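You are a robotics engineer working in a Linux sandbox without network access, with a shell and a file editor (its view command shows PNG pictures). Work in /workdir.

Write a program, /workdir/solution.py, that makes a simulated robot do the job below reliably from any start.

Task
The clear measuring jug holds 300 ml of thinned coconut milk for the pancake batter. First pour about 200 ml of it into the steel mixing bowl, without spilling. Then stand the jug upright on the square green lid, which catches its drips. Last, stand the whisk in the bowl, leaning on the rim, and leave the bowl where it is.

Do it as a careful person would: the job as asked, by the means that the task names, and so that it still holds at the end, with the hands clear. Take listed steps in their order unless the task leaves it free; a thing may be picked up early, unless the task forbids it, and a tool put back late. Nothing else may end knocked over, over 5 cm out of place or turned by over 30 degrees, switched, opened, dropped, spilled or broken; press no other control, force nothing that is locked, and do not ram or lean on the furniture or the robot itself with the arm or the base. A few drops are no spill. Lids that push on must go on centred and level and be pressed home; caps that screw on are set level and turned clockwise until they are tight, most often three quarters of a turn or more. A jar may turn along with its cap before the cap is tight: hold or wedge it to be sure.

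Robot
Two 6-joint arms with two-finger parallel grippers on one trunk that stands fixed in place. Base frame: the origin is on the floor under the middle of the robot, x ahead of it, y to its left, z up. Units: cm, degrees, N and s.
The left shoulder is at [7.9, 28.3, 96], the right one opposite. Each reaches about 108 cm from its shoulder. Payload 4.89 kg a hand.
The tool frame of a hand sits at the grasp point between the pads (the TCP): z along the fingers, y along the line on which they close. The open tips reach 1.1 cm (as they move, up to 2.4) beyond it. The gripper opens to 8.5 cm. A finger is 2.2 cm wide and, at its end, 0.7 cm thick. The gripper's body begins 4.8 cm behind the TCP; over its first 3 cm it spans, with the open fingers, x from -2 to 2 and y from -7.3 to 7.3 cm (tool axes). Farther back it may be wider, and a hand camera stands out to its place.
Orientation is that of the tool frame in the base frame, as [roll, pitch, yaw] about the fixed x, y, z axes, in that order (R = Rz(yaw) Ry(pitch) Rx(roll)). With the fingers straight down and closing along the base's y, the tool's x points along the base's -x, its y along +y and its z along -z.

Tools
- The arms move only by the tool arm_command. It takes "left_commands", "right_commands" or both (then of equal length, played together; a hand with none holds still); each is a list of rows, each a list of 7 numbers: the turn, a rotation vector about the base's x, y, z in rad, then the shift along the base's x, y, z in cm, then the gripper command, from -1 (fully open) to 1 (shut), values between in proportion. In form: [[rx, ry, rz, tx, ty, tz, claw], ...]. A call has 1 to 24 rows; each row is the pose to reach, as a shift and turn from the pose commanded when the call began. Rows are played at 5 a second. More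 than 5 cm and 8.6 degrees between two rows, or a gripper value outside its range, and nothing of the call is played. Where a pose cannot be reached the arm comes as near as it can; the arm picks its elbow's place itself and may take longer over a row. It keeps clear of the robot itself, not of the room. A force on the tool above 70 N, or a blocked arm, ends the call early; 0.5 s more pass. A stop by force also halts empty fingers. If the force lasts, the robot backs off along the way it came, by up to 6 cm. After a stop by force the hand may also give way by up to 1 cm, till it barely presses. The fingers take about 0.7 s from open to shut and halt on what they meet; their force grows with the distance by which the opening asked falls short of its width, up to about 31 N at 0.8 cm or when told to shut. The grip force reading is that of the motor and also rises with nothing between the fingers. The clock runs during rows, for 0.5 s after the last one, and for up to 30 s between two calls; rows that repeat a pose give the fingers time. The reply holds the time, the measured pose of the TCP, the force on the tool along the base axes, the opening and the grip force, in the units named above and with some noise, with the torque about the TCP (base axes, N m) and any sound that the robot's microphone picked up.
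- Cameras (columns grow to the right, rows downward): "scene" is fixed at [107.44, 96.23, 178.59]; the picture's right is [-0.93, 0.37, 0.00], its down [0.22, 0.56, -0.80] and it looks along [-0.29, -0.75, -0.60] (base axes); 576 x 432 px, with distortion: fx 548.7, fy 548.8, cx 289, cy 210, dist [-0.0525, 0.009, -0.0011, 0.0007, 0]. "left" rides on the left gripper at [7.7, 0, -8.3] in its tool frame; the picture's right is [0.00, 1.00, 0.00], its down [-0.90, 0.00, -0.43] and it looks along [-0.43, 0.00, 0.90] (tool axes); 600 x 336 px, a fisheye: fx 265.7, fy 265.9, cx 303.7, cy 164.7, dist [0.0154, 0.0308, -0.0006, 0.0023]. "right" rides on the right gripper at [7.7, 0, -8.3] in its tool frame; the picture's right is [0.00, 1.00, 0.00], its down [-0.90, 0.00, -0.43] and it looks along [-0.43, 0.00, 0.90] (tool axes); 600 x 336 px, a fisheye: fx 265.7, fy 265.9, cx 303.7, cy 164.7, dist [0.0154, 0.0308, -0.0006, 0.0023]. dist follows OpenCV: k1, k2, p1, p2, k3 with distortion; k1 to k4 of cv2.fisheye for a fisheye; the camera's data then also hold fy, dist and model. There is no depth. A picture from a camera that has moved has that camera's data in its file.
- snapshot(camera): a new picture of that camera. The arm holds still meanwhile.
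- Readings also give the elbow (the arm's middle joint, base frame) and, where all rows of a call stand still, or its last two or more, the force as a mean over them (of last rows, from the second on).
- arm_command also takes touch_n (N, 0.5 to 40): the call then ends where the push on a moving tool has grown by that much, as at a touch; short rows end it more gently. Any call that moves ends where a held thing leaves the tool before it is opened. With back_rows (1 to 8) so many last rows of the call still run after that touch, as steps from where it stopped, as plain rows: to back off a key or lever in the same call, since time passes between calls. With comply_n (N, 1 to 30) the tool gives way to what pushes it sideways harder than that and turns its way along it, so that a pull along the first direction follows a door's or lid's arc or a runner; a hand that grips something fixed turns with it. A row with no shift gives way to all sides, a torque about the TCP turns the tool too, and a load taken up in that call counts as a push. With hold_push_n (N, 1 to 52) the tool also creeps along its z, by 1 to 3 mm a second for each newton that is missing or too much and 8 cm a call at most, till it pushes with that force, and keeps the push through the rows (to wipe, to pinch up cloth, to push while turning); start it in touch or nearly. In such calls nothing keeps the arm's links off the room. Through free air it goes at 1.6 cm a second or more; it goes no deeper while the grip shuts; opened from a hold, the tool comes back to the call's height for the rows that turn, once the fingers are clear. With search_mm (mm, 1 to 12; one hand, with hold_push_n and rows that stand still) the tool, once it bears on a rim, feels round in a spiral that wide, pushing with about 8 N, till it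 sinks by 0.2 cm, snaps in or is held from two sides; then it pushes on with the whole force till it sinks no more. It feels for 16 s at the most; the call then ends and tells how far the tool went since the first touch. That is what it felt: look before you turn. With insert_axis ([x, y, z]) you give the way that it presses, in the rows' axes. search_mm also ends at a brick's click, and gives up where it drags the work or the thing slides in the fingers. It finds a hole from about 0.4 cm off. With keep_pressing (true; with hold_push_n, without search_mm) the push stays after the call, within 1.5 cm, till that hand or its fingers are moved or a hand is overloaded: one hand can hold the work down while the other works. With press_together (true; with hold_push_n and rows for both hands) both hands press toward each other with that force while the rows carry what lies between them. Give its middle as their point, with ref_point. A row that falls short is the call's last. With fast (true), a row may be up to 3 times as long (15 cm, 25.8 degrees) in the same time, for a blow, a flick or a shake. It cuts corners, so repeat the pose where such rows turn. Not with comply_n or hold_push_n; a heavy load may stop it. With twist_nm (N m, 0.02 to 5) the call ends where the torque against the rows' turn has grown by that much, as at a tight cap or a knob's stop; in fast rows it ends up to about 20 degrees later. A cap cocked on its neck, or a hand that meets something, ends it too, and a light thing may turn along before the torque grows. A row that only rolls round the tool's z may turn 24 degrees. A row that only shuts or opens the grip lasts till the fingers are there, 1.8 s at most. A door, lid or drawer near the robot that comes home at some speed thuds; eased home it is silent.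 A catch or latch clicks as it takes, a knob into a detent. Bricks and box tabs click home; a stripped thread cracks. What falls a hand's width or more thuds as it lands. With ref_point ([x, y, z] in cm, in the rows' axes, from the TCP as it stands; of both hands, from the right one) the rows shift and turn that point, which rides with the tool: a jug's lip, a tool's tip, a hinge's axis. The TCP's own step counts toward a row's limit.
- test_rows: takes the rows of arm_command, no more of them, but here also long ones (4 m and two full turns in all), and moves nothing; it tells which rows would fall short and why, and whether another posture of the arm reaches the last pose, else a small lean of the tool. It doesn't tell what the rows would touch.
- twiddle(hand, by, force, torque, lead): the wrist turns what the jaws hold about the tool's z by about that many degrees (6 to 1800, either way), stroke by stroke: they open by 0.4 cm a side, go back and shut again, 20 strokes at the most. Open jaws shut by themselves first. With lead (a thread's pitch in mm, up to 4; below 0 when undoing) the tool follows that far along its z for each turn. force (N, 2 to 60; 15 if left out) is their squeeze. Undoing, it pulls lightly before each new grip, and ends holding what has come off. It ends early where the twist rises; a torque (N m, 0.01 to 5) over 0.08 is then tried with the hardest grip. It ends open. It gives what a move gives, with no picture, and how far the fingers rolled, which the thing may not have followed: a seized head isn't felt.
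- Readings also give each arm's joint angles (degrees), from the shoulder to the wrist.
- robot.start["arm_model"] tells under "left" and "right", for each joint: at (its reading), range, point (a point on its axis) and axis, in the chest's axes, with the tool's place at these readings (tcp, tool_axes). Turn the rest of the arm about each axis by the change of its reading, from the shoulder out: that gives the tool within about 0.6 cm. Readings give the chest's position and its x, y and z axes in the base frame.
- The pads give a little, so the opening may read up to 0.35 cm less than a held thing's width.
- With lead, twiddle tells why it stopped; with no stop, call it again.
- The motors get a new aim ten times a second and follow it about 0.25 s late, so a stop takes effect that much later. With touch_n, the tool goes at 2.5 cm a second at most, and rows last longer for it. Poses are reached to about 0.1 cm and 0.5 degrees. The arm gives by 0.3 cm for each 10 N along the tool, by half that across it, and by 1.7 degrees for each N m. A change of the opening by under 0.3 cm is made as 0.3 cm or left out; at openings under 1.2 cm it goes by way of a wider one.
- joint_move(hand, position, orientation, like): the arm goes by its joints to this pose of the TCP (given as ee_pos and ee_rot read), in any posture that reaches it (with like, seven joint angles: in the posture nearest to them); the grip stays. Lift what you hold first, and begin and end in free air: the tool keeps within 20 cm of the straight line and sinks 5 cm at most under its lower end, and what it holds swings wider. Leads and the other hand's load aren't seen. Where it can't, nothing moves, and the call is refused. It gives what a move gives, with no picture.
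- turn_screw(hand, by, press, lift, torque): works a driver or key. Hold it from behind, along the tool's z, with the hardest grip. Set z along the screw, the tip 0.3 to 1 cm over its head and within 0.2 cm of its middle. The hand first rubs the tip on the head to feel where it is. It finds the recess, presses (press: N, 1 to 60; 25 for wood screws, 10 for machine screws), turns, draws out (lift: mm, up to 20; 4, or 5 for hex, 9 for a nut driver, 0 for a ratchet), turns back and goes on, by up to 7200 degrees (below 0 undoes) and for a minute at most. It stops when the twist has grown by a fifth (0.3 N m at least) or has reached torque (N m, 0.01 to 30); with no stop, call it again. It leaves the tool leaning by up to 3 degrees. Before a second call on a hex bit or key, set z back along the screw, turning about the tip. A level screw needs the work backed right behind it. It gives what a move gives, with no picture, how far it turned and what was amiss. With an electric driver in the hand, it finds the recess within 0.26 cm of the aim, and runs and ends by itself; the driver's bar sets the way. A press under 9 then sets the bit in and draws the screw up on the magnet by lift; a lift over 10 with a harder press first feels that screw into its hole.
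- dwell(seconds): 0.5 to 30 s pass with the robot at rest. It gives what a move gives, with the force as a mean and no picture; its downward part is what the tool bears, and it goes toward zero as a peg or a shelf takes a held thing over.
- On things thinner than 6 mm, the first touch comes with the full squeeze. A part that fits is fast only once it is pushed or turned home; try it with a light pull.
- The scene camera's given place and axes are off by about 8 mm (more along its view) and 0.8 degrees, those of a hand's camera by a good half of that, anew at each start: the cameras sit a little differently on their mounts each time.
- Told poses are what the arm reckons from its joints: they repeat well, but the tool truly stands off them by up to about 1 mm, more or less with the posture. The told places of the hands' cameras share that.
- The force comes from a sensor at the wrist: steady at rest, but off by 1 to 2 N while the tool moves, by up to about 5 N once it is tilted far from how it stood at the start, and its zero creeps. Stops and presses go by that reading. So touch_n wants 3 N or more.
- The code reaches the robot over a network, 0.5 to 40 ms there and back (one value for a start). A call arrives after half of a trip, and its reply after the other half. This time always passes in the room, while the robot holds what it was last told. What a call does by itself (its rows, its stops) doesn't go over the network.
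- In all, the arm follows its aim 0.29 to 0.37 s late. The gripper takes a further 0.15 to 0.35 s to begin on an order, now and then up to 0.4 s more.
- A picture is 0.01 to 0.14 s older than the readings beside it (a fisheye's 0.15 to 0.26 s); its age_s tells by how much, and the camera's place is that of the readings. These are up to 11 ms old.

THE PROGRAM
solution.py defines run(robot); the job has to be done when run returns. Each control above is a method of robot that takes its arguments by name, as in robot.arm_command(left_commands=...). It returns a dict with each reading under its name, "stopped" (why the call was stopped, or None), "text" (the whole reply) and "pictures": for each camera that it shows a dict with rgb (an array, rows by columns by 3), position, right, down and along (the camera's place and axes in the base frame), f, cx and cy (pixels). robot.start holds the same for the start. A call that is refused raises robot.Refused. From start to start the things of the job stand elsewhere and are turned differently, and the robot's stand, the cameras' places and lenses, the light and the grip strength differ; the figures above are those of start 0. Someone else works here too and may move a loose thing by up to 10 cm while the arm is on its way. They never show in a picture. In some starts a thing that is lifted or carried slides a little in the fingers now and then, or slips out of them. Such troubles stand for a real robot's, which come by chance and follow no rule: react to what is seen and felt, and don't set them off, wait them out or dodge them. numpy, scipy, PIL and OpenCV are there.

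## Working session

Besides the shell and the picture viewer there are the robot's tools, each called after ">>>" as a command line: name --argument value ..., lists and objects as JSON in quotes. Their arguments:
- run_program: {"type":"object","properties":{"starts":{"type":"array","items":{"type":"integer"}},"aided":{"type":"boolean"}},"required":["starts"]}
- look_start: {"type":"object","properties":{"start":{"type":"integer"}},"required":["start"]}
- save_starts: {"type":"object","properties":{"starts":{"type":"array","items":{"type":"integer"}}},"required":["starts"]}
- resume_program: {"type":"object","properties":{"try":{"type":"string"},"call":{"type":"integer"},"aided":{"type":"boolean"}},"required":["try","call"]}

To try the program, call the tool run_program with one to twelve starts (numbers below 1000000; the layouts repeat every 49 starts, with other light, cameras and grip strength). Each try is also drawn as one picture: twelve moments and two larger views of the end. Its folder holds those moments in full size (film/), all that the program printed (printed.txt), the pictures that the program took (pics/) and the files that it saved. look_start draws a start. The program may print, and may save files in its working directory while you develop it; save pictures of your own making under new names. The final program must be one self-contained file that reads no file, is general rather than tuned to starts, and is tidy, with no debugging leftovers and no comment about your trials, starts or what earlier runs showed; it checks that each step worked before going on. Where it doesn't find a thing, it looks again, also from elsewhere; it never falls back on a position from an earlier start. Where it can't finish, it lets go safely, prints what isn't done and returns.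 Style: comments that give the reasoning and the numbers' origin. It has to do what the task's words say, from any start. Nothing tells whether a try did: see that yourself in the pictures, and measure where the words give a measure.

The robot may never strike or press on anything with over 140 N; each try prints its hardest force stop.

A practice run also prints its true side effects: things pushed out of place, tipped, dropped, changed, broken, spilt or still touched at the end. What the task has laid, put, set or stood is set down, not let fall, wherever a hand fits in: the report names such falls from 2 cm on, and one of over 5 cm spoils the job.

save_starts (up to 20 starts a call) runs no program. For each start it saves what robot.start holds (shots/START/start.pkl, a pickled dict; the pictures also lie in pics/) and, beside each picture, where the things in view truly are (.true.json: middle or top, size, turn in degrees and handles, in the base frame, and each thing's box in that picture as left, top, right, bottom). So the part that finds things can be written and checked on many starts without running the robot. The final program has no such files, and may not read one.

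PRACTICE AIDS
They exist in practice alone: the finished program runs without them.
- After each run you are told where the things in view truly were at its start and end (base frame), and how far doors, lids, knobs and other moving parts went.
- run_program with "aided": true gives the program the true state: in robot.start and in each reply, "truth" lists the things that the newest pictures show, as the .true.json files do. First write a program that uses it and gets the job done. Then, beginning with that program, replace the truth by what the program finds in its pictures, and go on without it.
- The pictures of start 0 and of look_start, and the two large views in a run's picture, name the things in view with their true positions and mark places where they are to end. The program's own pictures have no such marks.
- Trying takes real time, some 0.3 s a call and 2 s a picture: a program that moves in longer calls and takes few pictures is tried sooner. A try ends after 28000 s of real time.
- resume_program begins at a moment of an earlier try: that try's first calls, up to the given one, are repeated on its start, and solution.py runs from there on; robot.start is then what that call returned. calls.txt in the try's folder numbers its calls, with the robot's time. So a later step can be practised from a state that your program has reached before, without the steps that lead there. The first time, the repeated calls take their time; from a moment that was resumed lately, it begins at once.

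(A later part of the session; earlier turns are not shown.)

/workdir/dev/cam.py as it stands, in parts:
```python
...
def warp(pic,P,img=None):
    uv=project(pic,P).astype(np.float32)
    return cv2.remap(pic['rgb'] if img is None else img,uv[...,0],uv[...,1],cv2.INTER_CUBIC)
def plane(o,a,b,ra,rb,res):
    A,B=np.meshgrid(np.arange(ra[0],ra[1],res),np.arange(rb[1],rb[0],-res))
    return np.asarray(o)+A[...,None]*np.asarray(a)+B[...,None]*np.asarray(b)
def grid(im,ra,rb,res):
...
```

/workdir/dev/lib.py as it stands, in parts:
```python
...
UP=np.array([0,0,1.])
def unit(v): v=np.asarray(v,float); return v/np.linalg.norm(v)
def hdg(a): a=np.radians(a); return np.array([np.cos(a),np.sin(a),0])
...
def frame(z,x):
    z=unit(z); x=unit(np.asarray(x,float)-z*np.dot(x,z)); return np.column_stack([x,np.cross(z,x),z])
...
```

>>> run_program --starts '[34]' --aided true

```text
start 34: the program ran to its end; ended at 546 s after 290 calls; force stops 0; side effects: none; picture: runs/013_start34/film.png
truly, at the start (base frame, cm): measuring jug middle [76.5, -5.4, 86.3], turned -176.0 degrees; steel mixing bowl middle [75.5, 20.0, 85.7], turned -82.0 degrees; green tub lid middle [61.4, -33.0, 80.5], turned 52.0 degrees; whisk middle [54.7, 7.6, 82.7], turned -95.0 degrees; mixing bowl top [75.5, 20.0, 80.4], turned -82.0 degrees
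truly, at the end (base frame, cm): measuring jug middle [71.7, -4.9, 86.3], turned -164.0 degrees; steel mixing bowl middle [75.5, 20.0, 85.7], turned -82.0 degrees; green tub lid middle [61.4, -33.0, 80.5], turned 52.0 degrees; whisk middle [54.7, 7.6, 82.7], turned -95.0 degrees; mixing bowl top [75.5, 20.0, 80.4], turned -82.0 degrees; square tub middle [79.5, -39.5, 84.1], turned -82.0 degrees; open coconut milk pack middle [100.4, -17.0, 83.2], turned -68.0 degrees
0.93 157 0 11 push [-0.1  0. ] 0.0 tilt 1 3 3 w 0.47 33.7 | at 42: 45 back 3 [0.1 0.  0.1]
0.93 -157 0 11 push [-0.1  0. ] 1.0 tilt 1 3 3 w 0.47 34.2 | at 42: 44 back 3 [ 0.1 -0.1  0.1]
0.93 157 0 10.3 push [-0.2  0. ] 0.0 tilt 1 3 3 w 0.47 33.5 | at 42: 44 back 3 [0. 0. 0.]
0.93 157 -20 11 push [-0.1 -0. ] -1.0 tilt 0 2 2 w 0.52 34.5 | at 42: 43 back 2 [0. 0. 0.]
0.93 -157 -20 11 push [-0.2  0.2] 3.0 tilt 0 2 1 w 0.57 34.5 | at 42: 43 back 2 [-0.1  0.   0. ]
0.93 155 -30 11 push [-0.1  0. ] 0.0 tilt 0 2 2 w 0.57 34.5 | at 42: 43 back 2 [0. 0. 0.]
0.93 -155 -30 11 push [-0.2  0.2] 3.0 tilt 0 2 2 w 0.6 33.7 | at 42: 43 back 2 [0.  0.1 0.1]
0.93 h 60 9.0 push [0. 0.] 0.0 tilt 0 1 1 w 1.43 20.1 | at 42: 43 back 2 [ 0.   0.  -0.1]
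0.93 h 70 9.0 push [0. 0.] 0.0 tilt 0 3 3 w 1.51 19.7 | at 42: 45 back 3 [ 0.   0.  -0.1]
1 157 0 11 push [-0.1 -0. ] -1.0 tilt 1 3 3 w 0.47 33.4 | at 42: 44 back 3 [0.  0.  0.1]
1 -157 0 11 push [-0.1  0. ] 2.0 tilt 1 3 3 w 0.47 34.2 | at 42: 44 back 3 [0. 0. 0.]
1 157 0 10.3 push [-0.1  0. ] 0.0 tilt 0 3 3 w 0.44 33.8 | at 42: 45 back 3 [0.1 0.  0. ]
1 157 -20 11 push [-0.1  0. ] 0.0 tilt 0 1 1 w 0.52 33.4 | at 42: 43 back 2 [0. 0. 0.]
1 -157 -20 11 push [-0.3  0.1] 3.0 tilt 0 2 2 w 0.57 34.4 | at 42: 43 back 2 [0. 0. 0.]
1 155 -30 11 push [-0.2  0. ] 1.0 tilt 0 2 2 w 0.57 34.8 | at 42: 44 back 2 [0.  0.1 0.1]
1 -155 -30 11 push [-0.3  0.1] 2.0 tilt 0 2 2 w 0.6 35.5 | at 42: 44 back 2 [ 0.  -0.1  0. ]
1 h 60 9.0 push [0. 0.] 0.0 tilt 0 0 0 w 1.48 35.2 | at 42: 42 back 1 [0. 0. 0.]
1 h 70 9.0 push [0. 0.] 0.0 tilt 0 3 3 w 1.56 33.7 | at 42: 45 back 4 [ 0.   0.  -0.1]
```

```bash
cd /workdir; python3 - <<'E'
import sys; sys.path.insert(0,'dev')
from cam import *; from lib import *
V=pickle.load(open('runs/005_start34/views.pkl','rb'))
W=np.array([54.7,7.6,81.4]); s=hdg(-95); n=hdg(-5)
ra,rb=(-17,17),(-5,5); res=.022
r1=grid(warp(V[5][0],plane(W+[0,0,.4],s,n,ra,rb,res)),ra,rb,res)
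r2=grid(warp(V[6][0],plane(W,s,n,ra,rb,res)),ra,rb,res)
V2=pickle.load(open('runs/006_start34/views.pkl','rb'))
B=np.array([75.5,20,80]); ra2,rb2=(-14,14),(-2,15)
d=unit((B-V2[4][0]['position'])*[1,1,0]); r3=grid(warp(V2[4][0],plane(B,np.cross(d,UP),UP,ra2,rb2,.04)),ra2,rb2,.04)
ra3,rb3=(-14,14),(-14,14)
r4=grid(warp(V[4][0],plane(B+[0,0,11.4],hdg(0),hdg(90),ra3,rb3,.04)),ra3,rb3,.04)
H=max(r3.shape[0],r4.shape[0]); row=np.zeros((H,r1.shape[1],3),np.uint8); row[:r3.shape[0],:r3.shape[1]]=r3; row[:r4.shape[0],750:750+r4.shape[1]]=r4
cv2.imwrite('v/a.jpg',np.vstack([r1,r2,row])[...,::-1])
E
```

```text
(no output)
```

View /workdir/v/a.jpg

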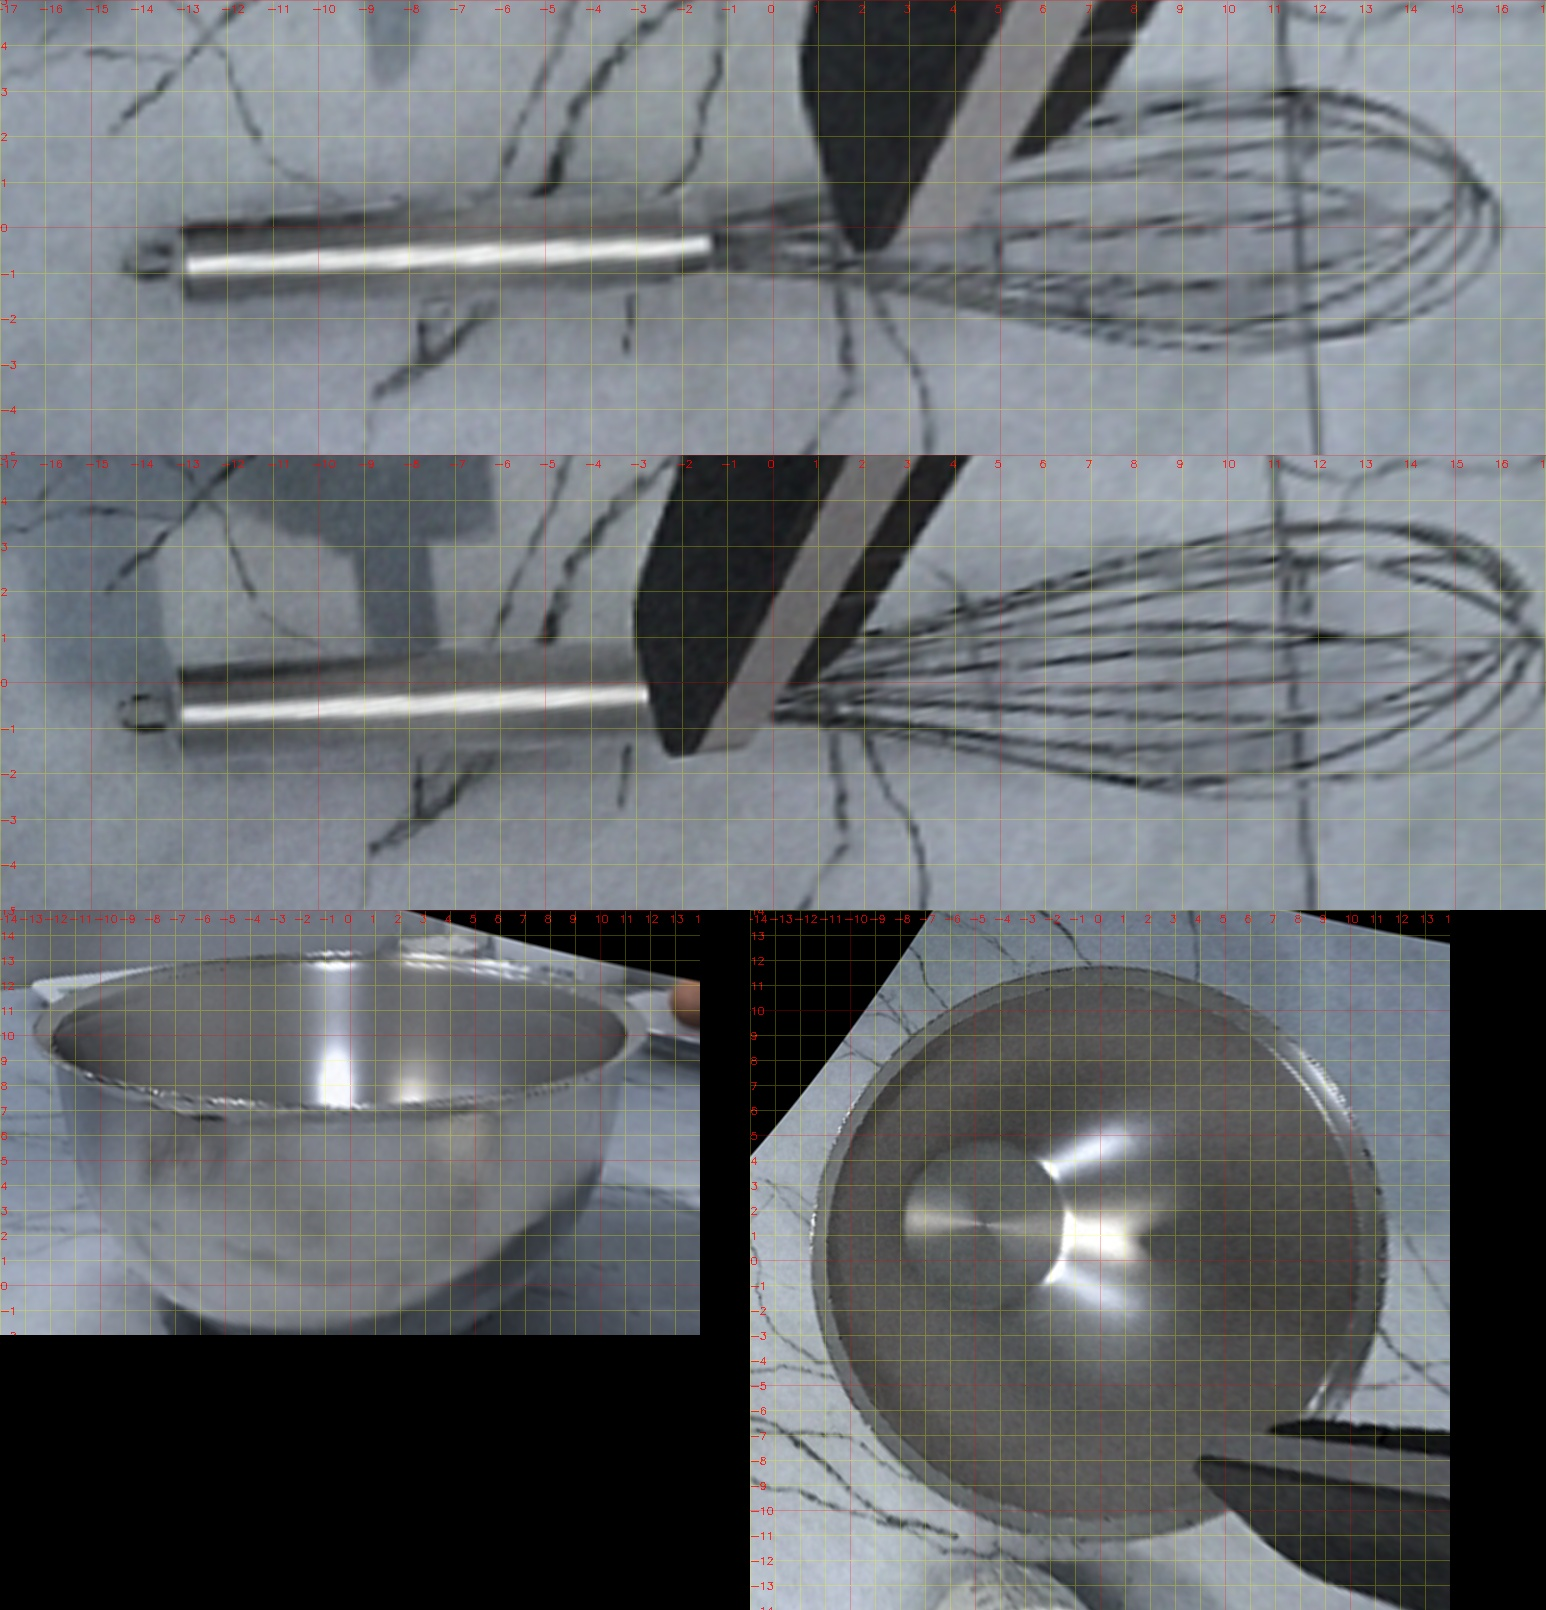

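```bash
cd /workdir; mkdir -p src; cat > src/00_head.py <<'E'
"""Pour 200 ml from the jug into the bowl, stand the jug on the green lid, stand the whisk in the bowl.

Lengths are in cm, angles in degrees, volumes in ml. A pose is a 4 x 4 matrix in the base frame.
"""
import itertools

import cv2
import numpy as np
from scipy.optimize import least_squares
from scipy.spatial.transform import Rotation

COUNTER = 80.0
JUG_HEIGHT, JUG_RIM, JUG_LIP, JUG_REACH = 12.5, 6.45, 8.5, 9.3
BOWL_HEIGHT, BOWL_RIM = 11.4, 11.4
LID_FLOOR, LID_HALF = 0.7, 5.35
UP = np.array([0.0, 0.0, 1.0])


class Trouble(Exception):
    """A step did not work, and the message says how."""


E
cat > src/10_geom.py <<'E'
# ---------------------------------------------------------------- geometry

def pose(position, rotation):
    result = np.eye(4)
    result[:3, :3], result[:3, 3] = rotation, position
    return result


def shift(x, y, z):
    return pose([x, y, z], np.eye(3))


def turn(axis, degrees):
    c, s = np.cos(np.radians(degrees)), np.sin(np.radians(degrees))
    i, j = {"x": (1, 2), "y": (2, 0), "z": (0, 1)}[axis]
    result = np.eye(4)
    result[i, i], result[i, j], result[j, i], result[j, j] = c, -s, s, c
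    return result


def nudge(six):
    """The small motion made of a shift (cm) and a rotation vector (degrees)."""
    return pose(six[:3], Rotation.from_rotvec(six[3:], degrees=True).as_matrix())


def standing(place, heading, height=0.0):
    """The pose of a thing that is upright at this place, this high over the counter."""
    return shift(place[0], place[1], COUNTER + height) @ turn("z", heading)


def apply(frame, points):
    return np.asarray(points) @ frame[:3, :3].T + frame[:3, 3]


def unit(vectors):
    return vectors / np.maximum(np.linalg.norm(vectors, axis=-1, keepdims=True), 1e-9)


def wrap(degrees):
    return (degrees + 180) % 360 - 180


def heading_of(frame):
    return np.degrees(np.arctan2(frame[1, 0], frame[0, 0]))


def tilt_of(frame):
    return np.degrees(np.arccos(np.clip(frame[2, 2], -1, 1)))


def apart(a, b):
    """The level distance between two poses."""
    return np.linalg.norm(a[:2, 3] - b[:2, 3])


def turn_between(a, b):
    return Rotation.from_matrix(b[:3, :3] @ a[:3, :3].T).as_rotvec()


def blend(a, b, share):
    rotation = Rotation.from_rotvec(turn_between(a, b) * share).as_matrix() @ a[:3, :3]
    return pose(a[:3, 3] + (b[:3, 3] - a[:3, 3]) * share, rotation)


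def distance_to_segment(points, a, b):
    share = np.sum((points - a) * (b - a), -1) / np.sum((b - a) ** 2, -1)
    return np.linalg.norm(points - a - np.clip(share, 0, 1)[..., None] * (b - a), axis=-1)


def paced(keys, cm, degrees):
    """Rows from the first key pose through the others, at most so far apart, easing in and out."""
    lengths = [max(np.linalg.norm(b[:3, 3] - a[:3, 3]) / cm,
                   np.degrees(np.linalg.norm(turn_between(a, b))) / degrees, 1e-6)
               for a, b in zip(keys, keys[1:])]
    marks = np.r_[0, np.cumsum(lengths)]
    steps = np.ones(int(np.ceil(marks[-1])) + 1)
    steps[[0, -1]] = 0.5
    rows = []
    for mark in np.cumsum(steps) / steps.sum() * marks[-1]:
        i = min(np.searchsorted(marks, mark) - 1, len(lengths) - 1)
        rows.append(blend(keys[i], keys[i + 1], (mark - marks[i]) / lengths[i]))
    return rows


E
cat > src/20_arm.py <<'E'
# ---------------------------------------------------------------- the arms

class Kinematics:
    """Closed-form kinematics of one arm in the posture it starts in: elbow up, wrist not flipped."""

    # Distances between the joint axes of robot.start["arm_model"]: upper arm, forearm, the wrist's
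    # offset from the arm's plane, first to last wrist joint, and from there to the TCP.
    UPPER, FORE, OFFSET, WRIST, HAND = 42.5, 39.2, 13.4, 10.0, 24.2
    # Balls (x, y, z, radius) round the half-open gripper in its own frame: pads, knuckles, body, camera.
    GRIPPER = np.array([[0, 2.6, -0.5, 1.4], [0, -2.6, -0.5, 1.4], [0, 4.2, -6.5, 2.8], [0, -4.2, -6.5, 2.8],
                        [0, 0, -11, 4.5], [0, 0, -17, 4.5], [7.7, 0, -9.5, 3.0]])

    def __init__(self, model, chest):
        self.base = np.add(model["point"][0], chest)
        self.mirror = np.sign(model["axis"][0][2])
        self.limits = np.delete(model["range"], 2, axis=0)  # the third of the seven readings is a dummy

    def plane(self, azimuth):
        ahead = np.stack([np.cos(azimuth), np.sin(azimuth), 0 * azimuth], -1)
        return ahead, np.cross(UP, ahead)

    def forward(self, joints):
        q = np.radians(joints)
        ahead, side = self.plane(self.mirror * q[0])
        upper, fore, link = (ahead * np.sin(a) + UP * np.cos(a)
                             for a in (q[1], q[1] + q[2], q[1] + q[2] - q[3] + np.pi / 2))
        z = self.mirror * np.cos(q[4]) * side + np.sin(q[4]) * np.cross(side, link)
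        x = -link * np.cos(q[5]) - np.cross(z, link) * np.sin(self.mirror * q[5])
        position = (self.base + self.UPPER * upper + self.FORE * fore + self.mirror * self.OFFSET * side
                    + self.WRIST * link + self.HAND * z)
        return pose(position, np.column_stack([x, np.cross(z, x), z]))

    def inverse(self, tools):
        """For tool poses: the joint angles, the reach left over, and the elbow and wrist points."""
        x, z = tools[..., :3, 0], tools[..., :3, 2]
        wrist = tools[..., :3, 3] - self.HAND * z - self.base
        radius = np.maximum(np.hypot(wrist[..., 0], wrist[..., 1]), self.OFFSET)
        azimuth = np.arctan2(wrist[..., 1], wrist[..., 0]) - self.mirror * np.arcsin(self.OFFSET / radius)
        ahead, side = self.plane(azimuth)
        link = unit(np.cross(z, side))
        knee = wrist - self.WRIST * link
        out, high = np.sum(knee * ahead, -1), knee[..., 2]
        span = np.hypot(out, high)
        bend = np.arccos(np.clip((span ** 2 - self.UPPER ** 2 - self.FORE ** 2) / (2 * self.UPPER * self.FORE), -1, 1))
        lean = np.arctan2(out, high) - np.arctan2(self.FORE * np.sin(bend), self.UPPER + self.FORE * np.cos(bend))
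        pitch = lean + bend + np.pi / 2 - np.arctan2(np.sum(link * ahead, -1), link[..., 2])
        swing = np.arccos(np.clip(self.mirror * np.sum(z * side, -1), -1, 1))
        roll = self.mirror * np.arctan2(np.sum(np.cross(x, link) * z, -1), -np.sum(link * x, -1))
        joints = np.degrees(np.stack([self.mirror * azimuth, lean, bend, pitch, swing, roll], -1))
        middle = self.limits[3].mean()
        joints[..., 3] = wrap(joints[..., 3] - middle) + middle
        elbow = self.UPPER * (ahead * np.sin(lean)[..., None] + UP * np.cos(lean)[..., None])
        forearm_end = knee - self.mirror * self.OFFSET * side
        points = np.stack([elbow, forearm_end, knee, wrist], -2) + self.base
        return joints, self.UPPER + self.FORE - span, points

    def room(self, tools, obstacles=()):
        """How easily the arm takes these poses: the least of its margins, in cm; below 0 it doesn't.

        Obstacles are upright cylinders (x, y, radius, height). Three degrees of a joint count as 1 cm.
        """
        tools = np.asarray(tools)
        joints, reach, points = self.inverse(tools)
        to_limit = np.minimum(joints - self.limits[:, 0], self.limits[:, 1] - joints).min(-1)
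        to_singular = 90 - np.abs(joints[..., 4] - 90)
        centres = np.einsum("...ij,kj->...ki", tools[..., :3, :3], self.GRIPPER[:, :3]) + tools[..., None, :3, 3]
        to_forearm = distance_to_segment(centres, points[..., :1, :], points[..., 1:2, :]) - self.GRIPPER[:, 3] - 6
        centres = np.concatenate([centres, points[..., 1:, :]], -2)
        radii = np.r_[self.GRIPPER[:, 3], 7, 7, 7]  # the wrist's housings with their caps
        above = centres[..., 2] - COUNTER
        margins = [reach - 0.6, (to_limit - 3) / 3, (to_singular - 20) / 3, to_forearm.min(-1),
                   (above - radii)[..., 2:].min(-1)]  # only the pads may come down to the counter
        for x, y, radius, height in obstacles:
            beside = np.hypot(centres[..., 0] - x, centres[..., 1] - y) - radius
            gap = np.hypot(np.maximum(beside, 0), np.maximum(above - height, 0)) - radii
            margins.append(3 * gap.min(-1))  # a third as much room to a thing is as good
        return np.min(margins, axis=0)

    def room_along(self, tools, obstacles=()):
        """The same for a whole path, on which the last joint must not leap across its dead zone."""
        tools = np.asarray(tools)
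        roll = self.inverse(tools)[0][..., 5]
        leaps = (np.abs(np.diff(roll, axis=-1)) > 150).any(-1)
        return np.where(leaps, -99.0, self.room(tools, obstacles).min(-1))


class Arm:
    """One arm: keeps track of the pose last commanded, since rows are given relative to that."""

    def __init__(self, robot, side):
        self.robot, self.side = robot, side
        self.model = Kinematics(robot.start["arm_model"][side], robot.start["chest position"])
        self.reply = robot.start
        self.aim = self.measured
        self.claw = -1.0

    def reading(self, name):
        return self.reply[f"{self.side}_{name}"]

    @property
    def measured(self):
        return pose(self.reading("ee_pos"), Rotation.from_euler("xyz", self.reading("ee_rot"), degrees=True).as_matrix())

    @property
    def joints(self):
        return self.model.inverse(self.aim)[0]

    def play(self, poses, **options):
        """Play rows. Returns whether a touch that was asked for ended them; other stops are trouble."""
        for first in range(0, len(poses), 24):
            part = poses[first:first + 24]
            rows = [np.r_[turn_between(self.aim, p), p[:3, 3] - self.aim[:3, 3], self.claw].tolist() for p in part]
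            self.reply = self.robot.arm_command(**{self.side + "_commands": rows}, **options)
            self.aim = part[-1]
            fell_short = "out of reach" in self.reply["text"]
            if self.reply["stopped"] or fell_short:
                self.aim = self.measured
                if "touch_n" in options and not fell_short:
                    return True
                raise Trouble(f"the {self.side} arm stopped: {self.reply['stopped'] or 'out of reach'}")
        return False

    def move(self, *keys, cm=4.5, degrees=8.0, **options):
        return self.play(paced([self.aim, *keys], cm, degrees), **options)

    def rest(self, seconds=0.5):
        self.reply = self.robot.dwell(seconds=seconds)

    def open_to(self, width):
        self.claw = float(np.clip(1 - 2 * width / 8.5, -1, 1))
        self.play([self.aim] * 3)

    def route(self, goal, obstacles):
        """Key poses for the empty hand to a goal, or None. Going by the joints keeps within their limits."""
        start, end = self.joints, self.model.inverse(goal)[0]
        drawn_in = np.r_[(start[0] + end[0]) / 2, 0, 88, 88, 90, (start[5] + end[5]) / 2]
        for stations in ([start, end], [start, drawn_in, end]):
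            keys = [self.model.forward(a + (b - a) * share)
                    for a, b in zip(stations, stations[1:]) for share in np.linspace(0, 1, 25)[1:]]
            ends = self.model.room([self.aim, goal], obstacles).min()
            lowest = min(self.aim[2, 3], goal[2, 3], COUNTER + 18) - 1
            if self.model.room(keys, obstacles).min() >= min(ends, 0) and min(k[2, 3] for k in keys) >= lowest:
                return keys
        return None

    def travel(self, goal, obstacles):
        keys = self.route(goal, obstacles)
        if keys is None:
            raise Trouble(f"the {self.side} arm has no free way")
        self.move(*keys)


E
cat > tools/reach.py <<'E'
import sys,json,pickle
src=''.join(open(f'/workdir/src/{f}').read() for f in ('00_head.py','10_geom.py','20_arm.py')); exec(src)
def rim_grip(angle,side,lean):
    return turn('z',angle)@shift(6.0,0,11)@turn('y',6.5)@turn('z',90*side)@turn('y',180+lean)@shift(0,0,-.5)
def tipped(place,heading,tilt):
    h=np.interp(tilt,[0,30,48],[26.5,20.8,16.6])
    return standing(place,heading,h)@shift(-4,0,0)@turn('y',tilt)@shift(-JUG_LIP,0,-JUG_HEIGHT)
d=pickle.load(open('shots/0/start.pkl','rb'))
K={s:Kinematics(d['arm_model'][s],d['chest position']) for s in('left','right')}
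for s in K:
    T=pose(d[s+'_ee_pos'],Rotation.from_euler('xyz',d[s+'_ee_rot'],degrees=True).as_matrix()); q=K[s].inverse(T)[0]; print(q.round(1),np.abs(K[s].forward(q)-T).max())
for st in range(49):
    th={}
    for c in ('scene','left','right'):
        for t in json.load(open(f'shots/{st}/pics/000_{c}.true.json'))['things']: th.setdefault(t['name'],t)
    j=th['measuring jug']; J=standing(j['centre'],j['yaw']+180)@shift(.35,0,0); B=th['steel mixing bowl']['centre']; L=th['green tub lid']['centre']
    ob=[(B[0],B[1],11.5,11.5)]
    o=f'{st:2d} yaw {j["yaw"]:5.0f} '
    for s in K:
        k=K[s]; best=[-99]*4
        pours=np.array([[tipped(B,h,t) for t in (35,48,60,72)] for h in range(-180,180,15)])
        places=np.array([[standing(L,h,z) for z in (0.7,8)] for h in range(-180,180,15)])
        for a,side,lean in itertools.product((157,-157),(1,-1),(0,15,30,40)):
            G=rim_grip(a,side,lean)
            pk=k.room_along([J@G@shift(0,0,-6),J@G,shift(0,0,8)@J@G],ob)
            po=k.room_along(pours@G,ob).max(); pl=k.room_along(places@G,ob).max()
            best=np.maximum(best,[po,min(po,pl),min(pk,po),min(pk,po,pl)])
        o+=f'| {s} pour {best[0]:5.1f} +lid {best[1]:5.1f} pick+pour {best[2]:5.1f} all {best[3]:5.1f} '
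    print(o)
E
python3 tools/reach.py
```

```text
[-7.9 -4.5 91.9 87.2 89.9 -8. ] 7.105427357601002e-15
[-49.  -19.6 102.4  82.7  90.  -49. ] 7.105427357601002e-15
 0 yaw    40 | left pour   7.3 +lid   7.3 pick+pour  -1.6 all  -1.6 | right pour  -5.2 +lid  -5.2 pick+pour  -5.2 all  -5.2 
 1 yaw  -168 | left pour   5.4 +lid   5.4 pick+pour   4.0 all   4.0 | right pour -11.7 +lid -11.7 pick+pour -11.7 all -11.7 
 2 yaw    93 | left pour   8.8 +lid   8.4 pick+pour   1.7 all   1.7 | right pour  -1.7 +lid  -1.7 pick+pour  -1.7 all  -1.7 
 3 yaw  -177 | left pour   7.3 +lid   7.3 pick+pour   6.6 all   6.6 | right pour  -8.0 +lid  -8.0 pick+pour  -8.0 all  -8.0 
 4 yaw  -160 | left pour   9.9 +lid   9.9 pick+pour   7.8 all   7.8 | right pour -10.3 +lid -10.3 pick+pour -10.3 all -10.3 
 5 yaw    90 | left pour   8.6 +lid   3.4 pick+pour   4.4 all   2.8 | right pour  -0.5 +lid  -0.5 pick+pour  -0.5 all  -0.5 
 6 yaw    -3 | left pour  10.6 +lid   8.0 pick+pour  -1.7 all  -1.7 | right pour -16.5 +lid -16.5 pick+pour -16.9 all -16.9 
 7 yaw  -178 | left pour   8.5 +lid   7.7 pick+pour   7.7 all   7.7 | right pour -15.8 +lid -15.8 pick+pour -15.8 all -15.8 
 8 yaw   100 | left pour   7.0 +lid   7.0 pick+pour   3.9 all   3.9 | right pour -20.8 +lid -20.8 pick+pour -20.8 all -20.8 
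 9 yaw   -87 | left pour   9.7 +lid   9.7 pick+pour   3.9 all   3.9 | right pour -12.3 +lid -12.3 pick+pour -12.3 all -12.3 
10 yaw   -85 | left pour  10.6 +lid   8.6 pick+pour   1.9 all   1.9 | right pour   2.5 +lid   2.5 pick+pour   2.5 all   2.5 
11 yaw  -108 | left pour   6.5 +lid   6.2 pick+pour   0.5 all   0.5 | right pour  -2.4 +lid  -2.4 pick+pour  -2.9 all  -2.9 
12 yaw    78 | left pour  10.2 +lid   1.3 pick+pour   5.9 all   1.1 | right pour -11.4 +lid -11.4 pick+pour -11.4 all -11.4 
13 yaw   -13 | left pour   8.3 +lid   8.2 pick+pour  -2.9 all  -2.9 | right pour   6.1 +lid   6.1 pick+pour   6.1 all   6.1 
14 yaw    53 | left pour  10.0 +lid   8.1 pick+pour   1.5 all   1.5 | right pour -10.0 +lid -10.0 pick+pour -10.0 all -10.0 
15 yaw    -3 | left pour   9.4 +lid   9.4 pick+pour  -4.1 all  -4.1 | right pour -13.2 +lid -13.2 pick+pour -13.2 all -13.2 
16 yaw  -100 | left pour   9.7 +lid   8.3 pick+pour   4.2 all   4.2 | right pour -10.8 +lid -10.8 pick+pour -10.8 all -10.8 
17 yaw    80 | left pour  10.4 +lid   7.9 pick+pour   6.2 all   6.2 | right pour   5.5 +lid   5.5 pick+pour   3.3 all   3.3 
18 yaw    92 | left pour   8.0 +lid   7.2 pick+pour   5.6 all   4.7 | right pour  -4.1 +lid  -4.1 pick+pour  -4.1 all  -4.1 
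19 yaw  -178 | left pour   7.7 +lid   7.5 pick+pour   7.5 all   7.5 | right pour  -5.5 +lid  -5.5 pick+pour  -5.5 all  -5.5 
20 yaw   158 | left pour   9.4 +lid   9.4 pick+pour   7.8 all   7.8 | right pour -16.4 +lid -16.4 pick+pour -16.4 all -16.4 
21 yaw    59 | left pour   5.8 +lid   5.1 pick+pour   4.4 all   4.4 | right pour  -8.3 +lid  -8.3 pick+pour  -8.3 all  -8.3 
22 yaw   -15 | left pour   6.8 +lid   6.8 pick+pour  -6.0 all  -6.0 | right pour -16.1 +lid -16.1 pick+pour -16.3 all -16.3 
23 yaw   132 | left pour   7.8 +lid   6.7 pick+pour   4.6 all   4.6 | right pour -16.6 +lid -16.6 pick+pour -16.6 all -16.6 
24 yaw   113 | left pour   8.5 +lid   7.7 pick+pour   5.1 all   5.1 | right pour -17.6 +lid -17.6 pick+pour -17.7 all -17.7 
25 yaw  -176 | left pour  10.2 +lid   8.2 pick+pour   8.2 all   8.2 | right pour  -4.8 +lid  -4.8 pick+pour  -4.8 all  -4.8 
26 yaw   -52 | left pour  10.4 +lid   7.9 pick+pour   4.5 all   4.5 | right pour -10.7 +lid -10.7 pick+pour -11.1 all -11.1 
27 yaw  -155 | left pour   5.4 +lid   5.4 pick+pour   0.7 all   0.7 | right pour -13.5 +lid -13.5 pick+pour -13.5 all -13.5 
28 yaw   107 | left pour  10.2 +lid   9.7 pick+pour   4.3 all   4.3 | right pour  -1.7 +lid  -1.7 pick+pour  -1.7 all  -1.7 
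29 yaw    69 | left pour   8.6 +lid   8.6 pick+pour   5.5 all   5.5 | right pour -15.7 +lid -15.7 pick+pour -15.7 all -15.7 
30 yaw   -41 | left pour   8.6 +lid   6.9 pick+pour -10.4 all -10.4 | right pour -16.4 +lid -16.4 pick+pour -16.4 all -16.4 
31 yaw   -14 | left pour   8.7 +lid   8.7 pick+pour -12.2 all -12.2 | right pour  -9.8 +lid  -9.8 pick+pour -10.0 all -10.0 
32 yaw   107 | left pour   8.0 +lid   7.7 pick+pour   4.0 all   4.0 | right pour -17.9 +lid -17.9 pick+pour -18.0 all -18.0 
33 yaw   155 | left pour  10.0 +lid   7.7 pick+pour   8.2 all   7.7 | right pour   5.7 +lid   5.7 pick+pour   3.5 all   3.5 
34 yaw  -176 | left pour  10.4 +lid   8.9 pick+pour   8.9 all   8.9 | right pour   5.8 +lid   5.8 pick+pour   4.5 all   4.5 
35 yaw   -13 | left pour   5.6 +lid   5.6 pick+pour  -9.2 all  -9.2 | right pour -16.8 +lid -16.8 pick+pour -17.8 all -17.8 
36 yaw  -128 | left pour   8.2 +lid   3.1 pick+pour  -3.4 all  -3.4 | right pour   1.7 +lid   1.7 pick+pour   1.5 all   1.5 
37 yaw  -169 | left pour   8.7 +lid   8.7 pick+pour   7.5 all   7.5 | right pour -19.2 +lid -19.2 pick+pour -19.2 all -19.2 
38 yaw    -6 | left pour   6.2 +lid   5.6 pick+pour  -3.3 all  -3.3 | right pour  -7.8 +lid  -7.8 pick+pour  -8.1 all  -8.1 
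39 yaw  -139 | left pour   9.1 +lid   8.0 pick+pour   7.1 all   7.1 | right pour  -5.5 +lid  -5.5 pick+pour  -6.8 all  -6.8 
40 yaw     6 | left pour   9.0 +lid   7.9 pick+pour   5.2 all   5.2 | right pour  -5.2 +lid  -5.2 pick+pour  -5.7 all  -5.7 
41 yaw   -80 | left pour   9.4 +lid   7.1 pick+pour   5.0 all   4.3 | right pour -17.0 +lid -17.0 pick+pour -17.5 all -17.5 
42 yaw   -83 | left pour   8.3 +lid   7.6 pick+pour   1.4 all   1.4 | right pour  -4.5 +lid  -4.5 pick+pour  -4.8 all  -4.8 
43 yaw  -168 | left pour   3.3 +lid   3.3 pick+pour  -1.7 all  -1.7 | right pour -20.9 +lid -20.9 pick+pour -20.9 all -20.9 
44 yaw   158 | left pour  10.6 +lid   8.0 pick+pour   8.0 all   8.0 | right pour   1.3 +lid   1.3 pick+pour   1.0 all   1.0 
45 yaw  -169 | left pour   8.9 +lid   7.7 pick+pour   6.5 all   6.5 | right pour  -5.8 +lid  -5.8 pick+pour  -5.8 all  -5.8 
46 yaw   -85 | left pour  10.2 +lid  -1.7 pick+pour   1.6 all  -1.7 | right pour   3.0 +lid   3.0 pick+pour   3.0 all   3.0 
47 yaw  -106 | left pour   8.4 +lid   2.9 pick+pour   1.4 all   1.4 | right pour -10.6 +lid -10.6 pick+pour -10.8 all -10.8 
48 yaw  -138 | left pour   9.8 +lid   8.2 pick+pour   7.7 all   7.7 | right pour -10.2 +lid -10.2 pick+pour -10.2 all -10.2 
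```

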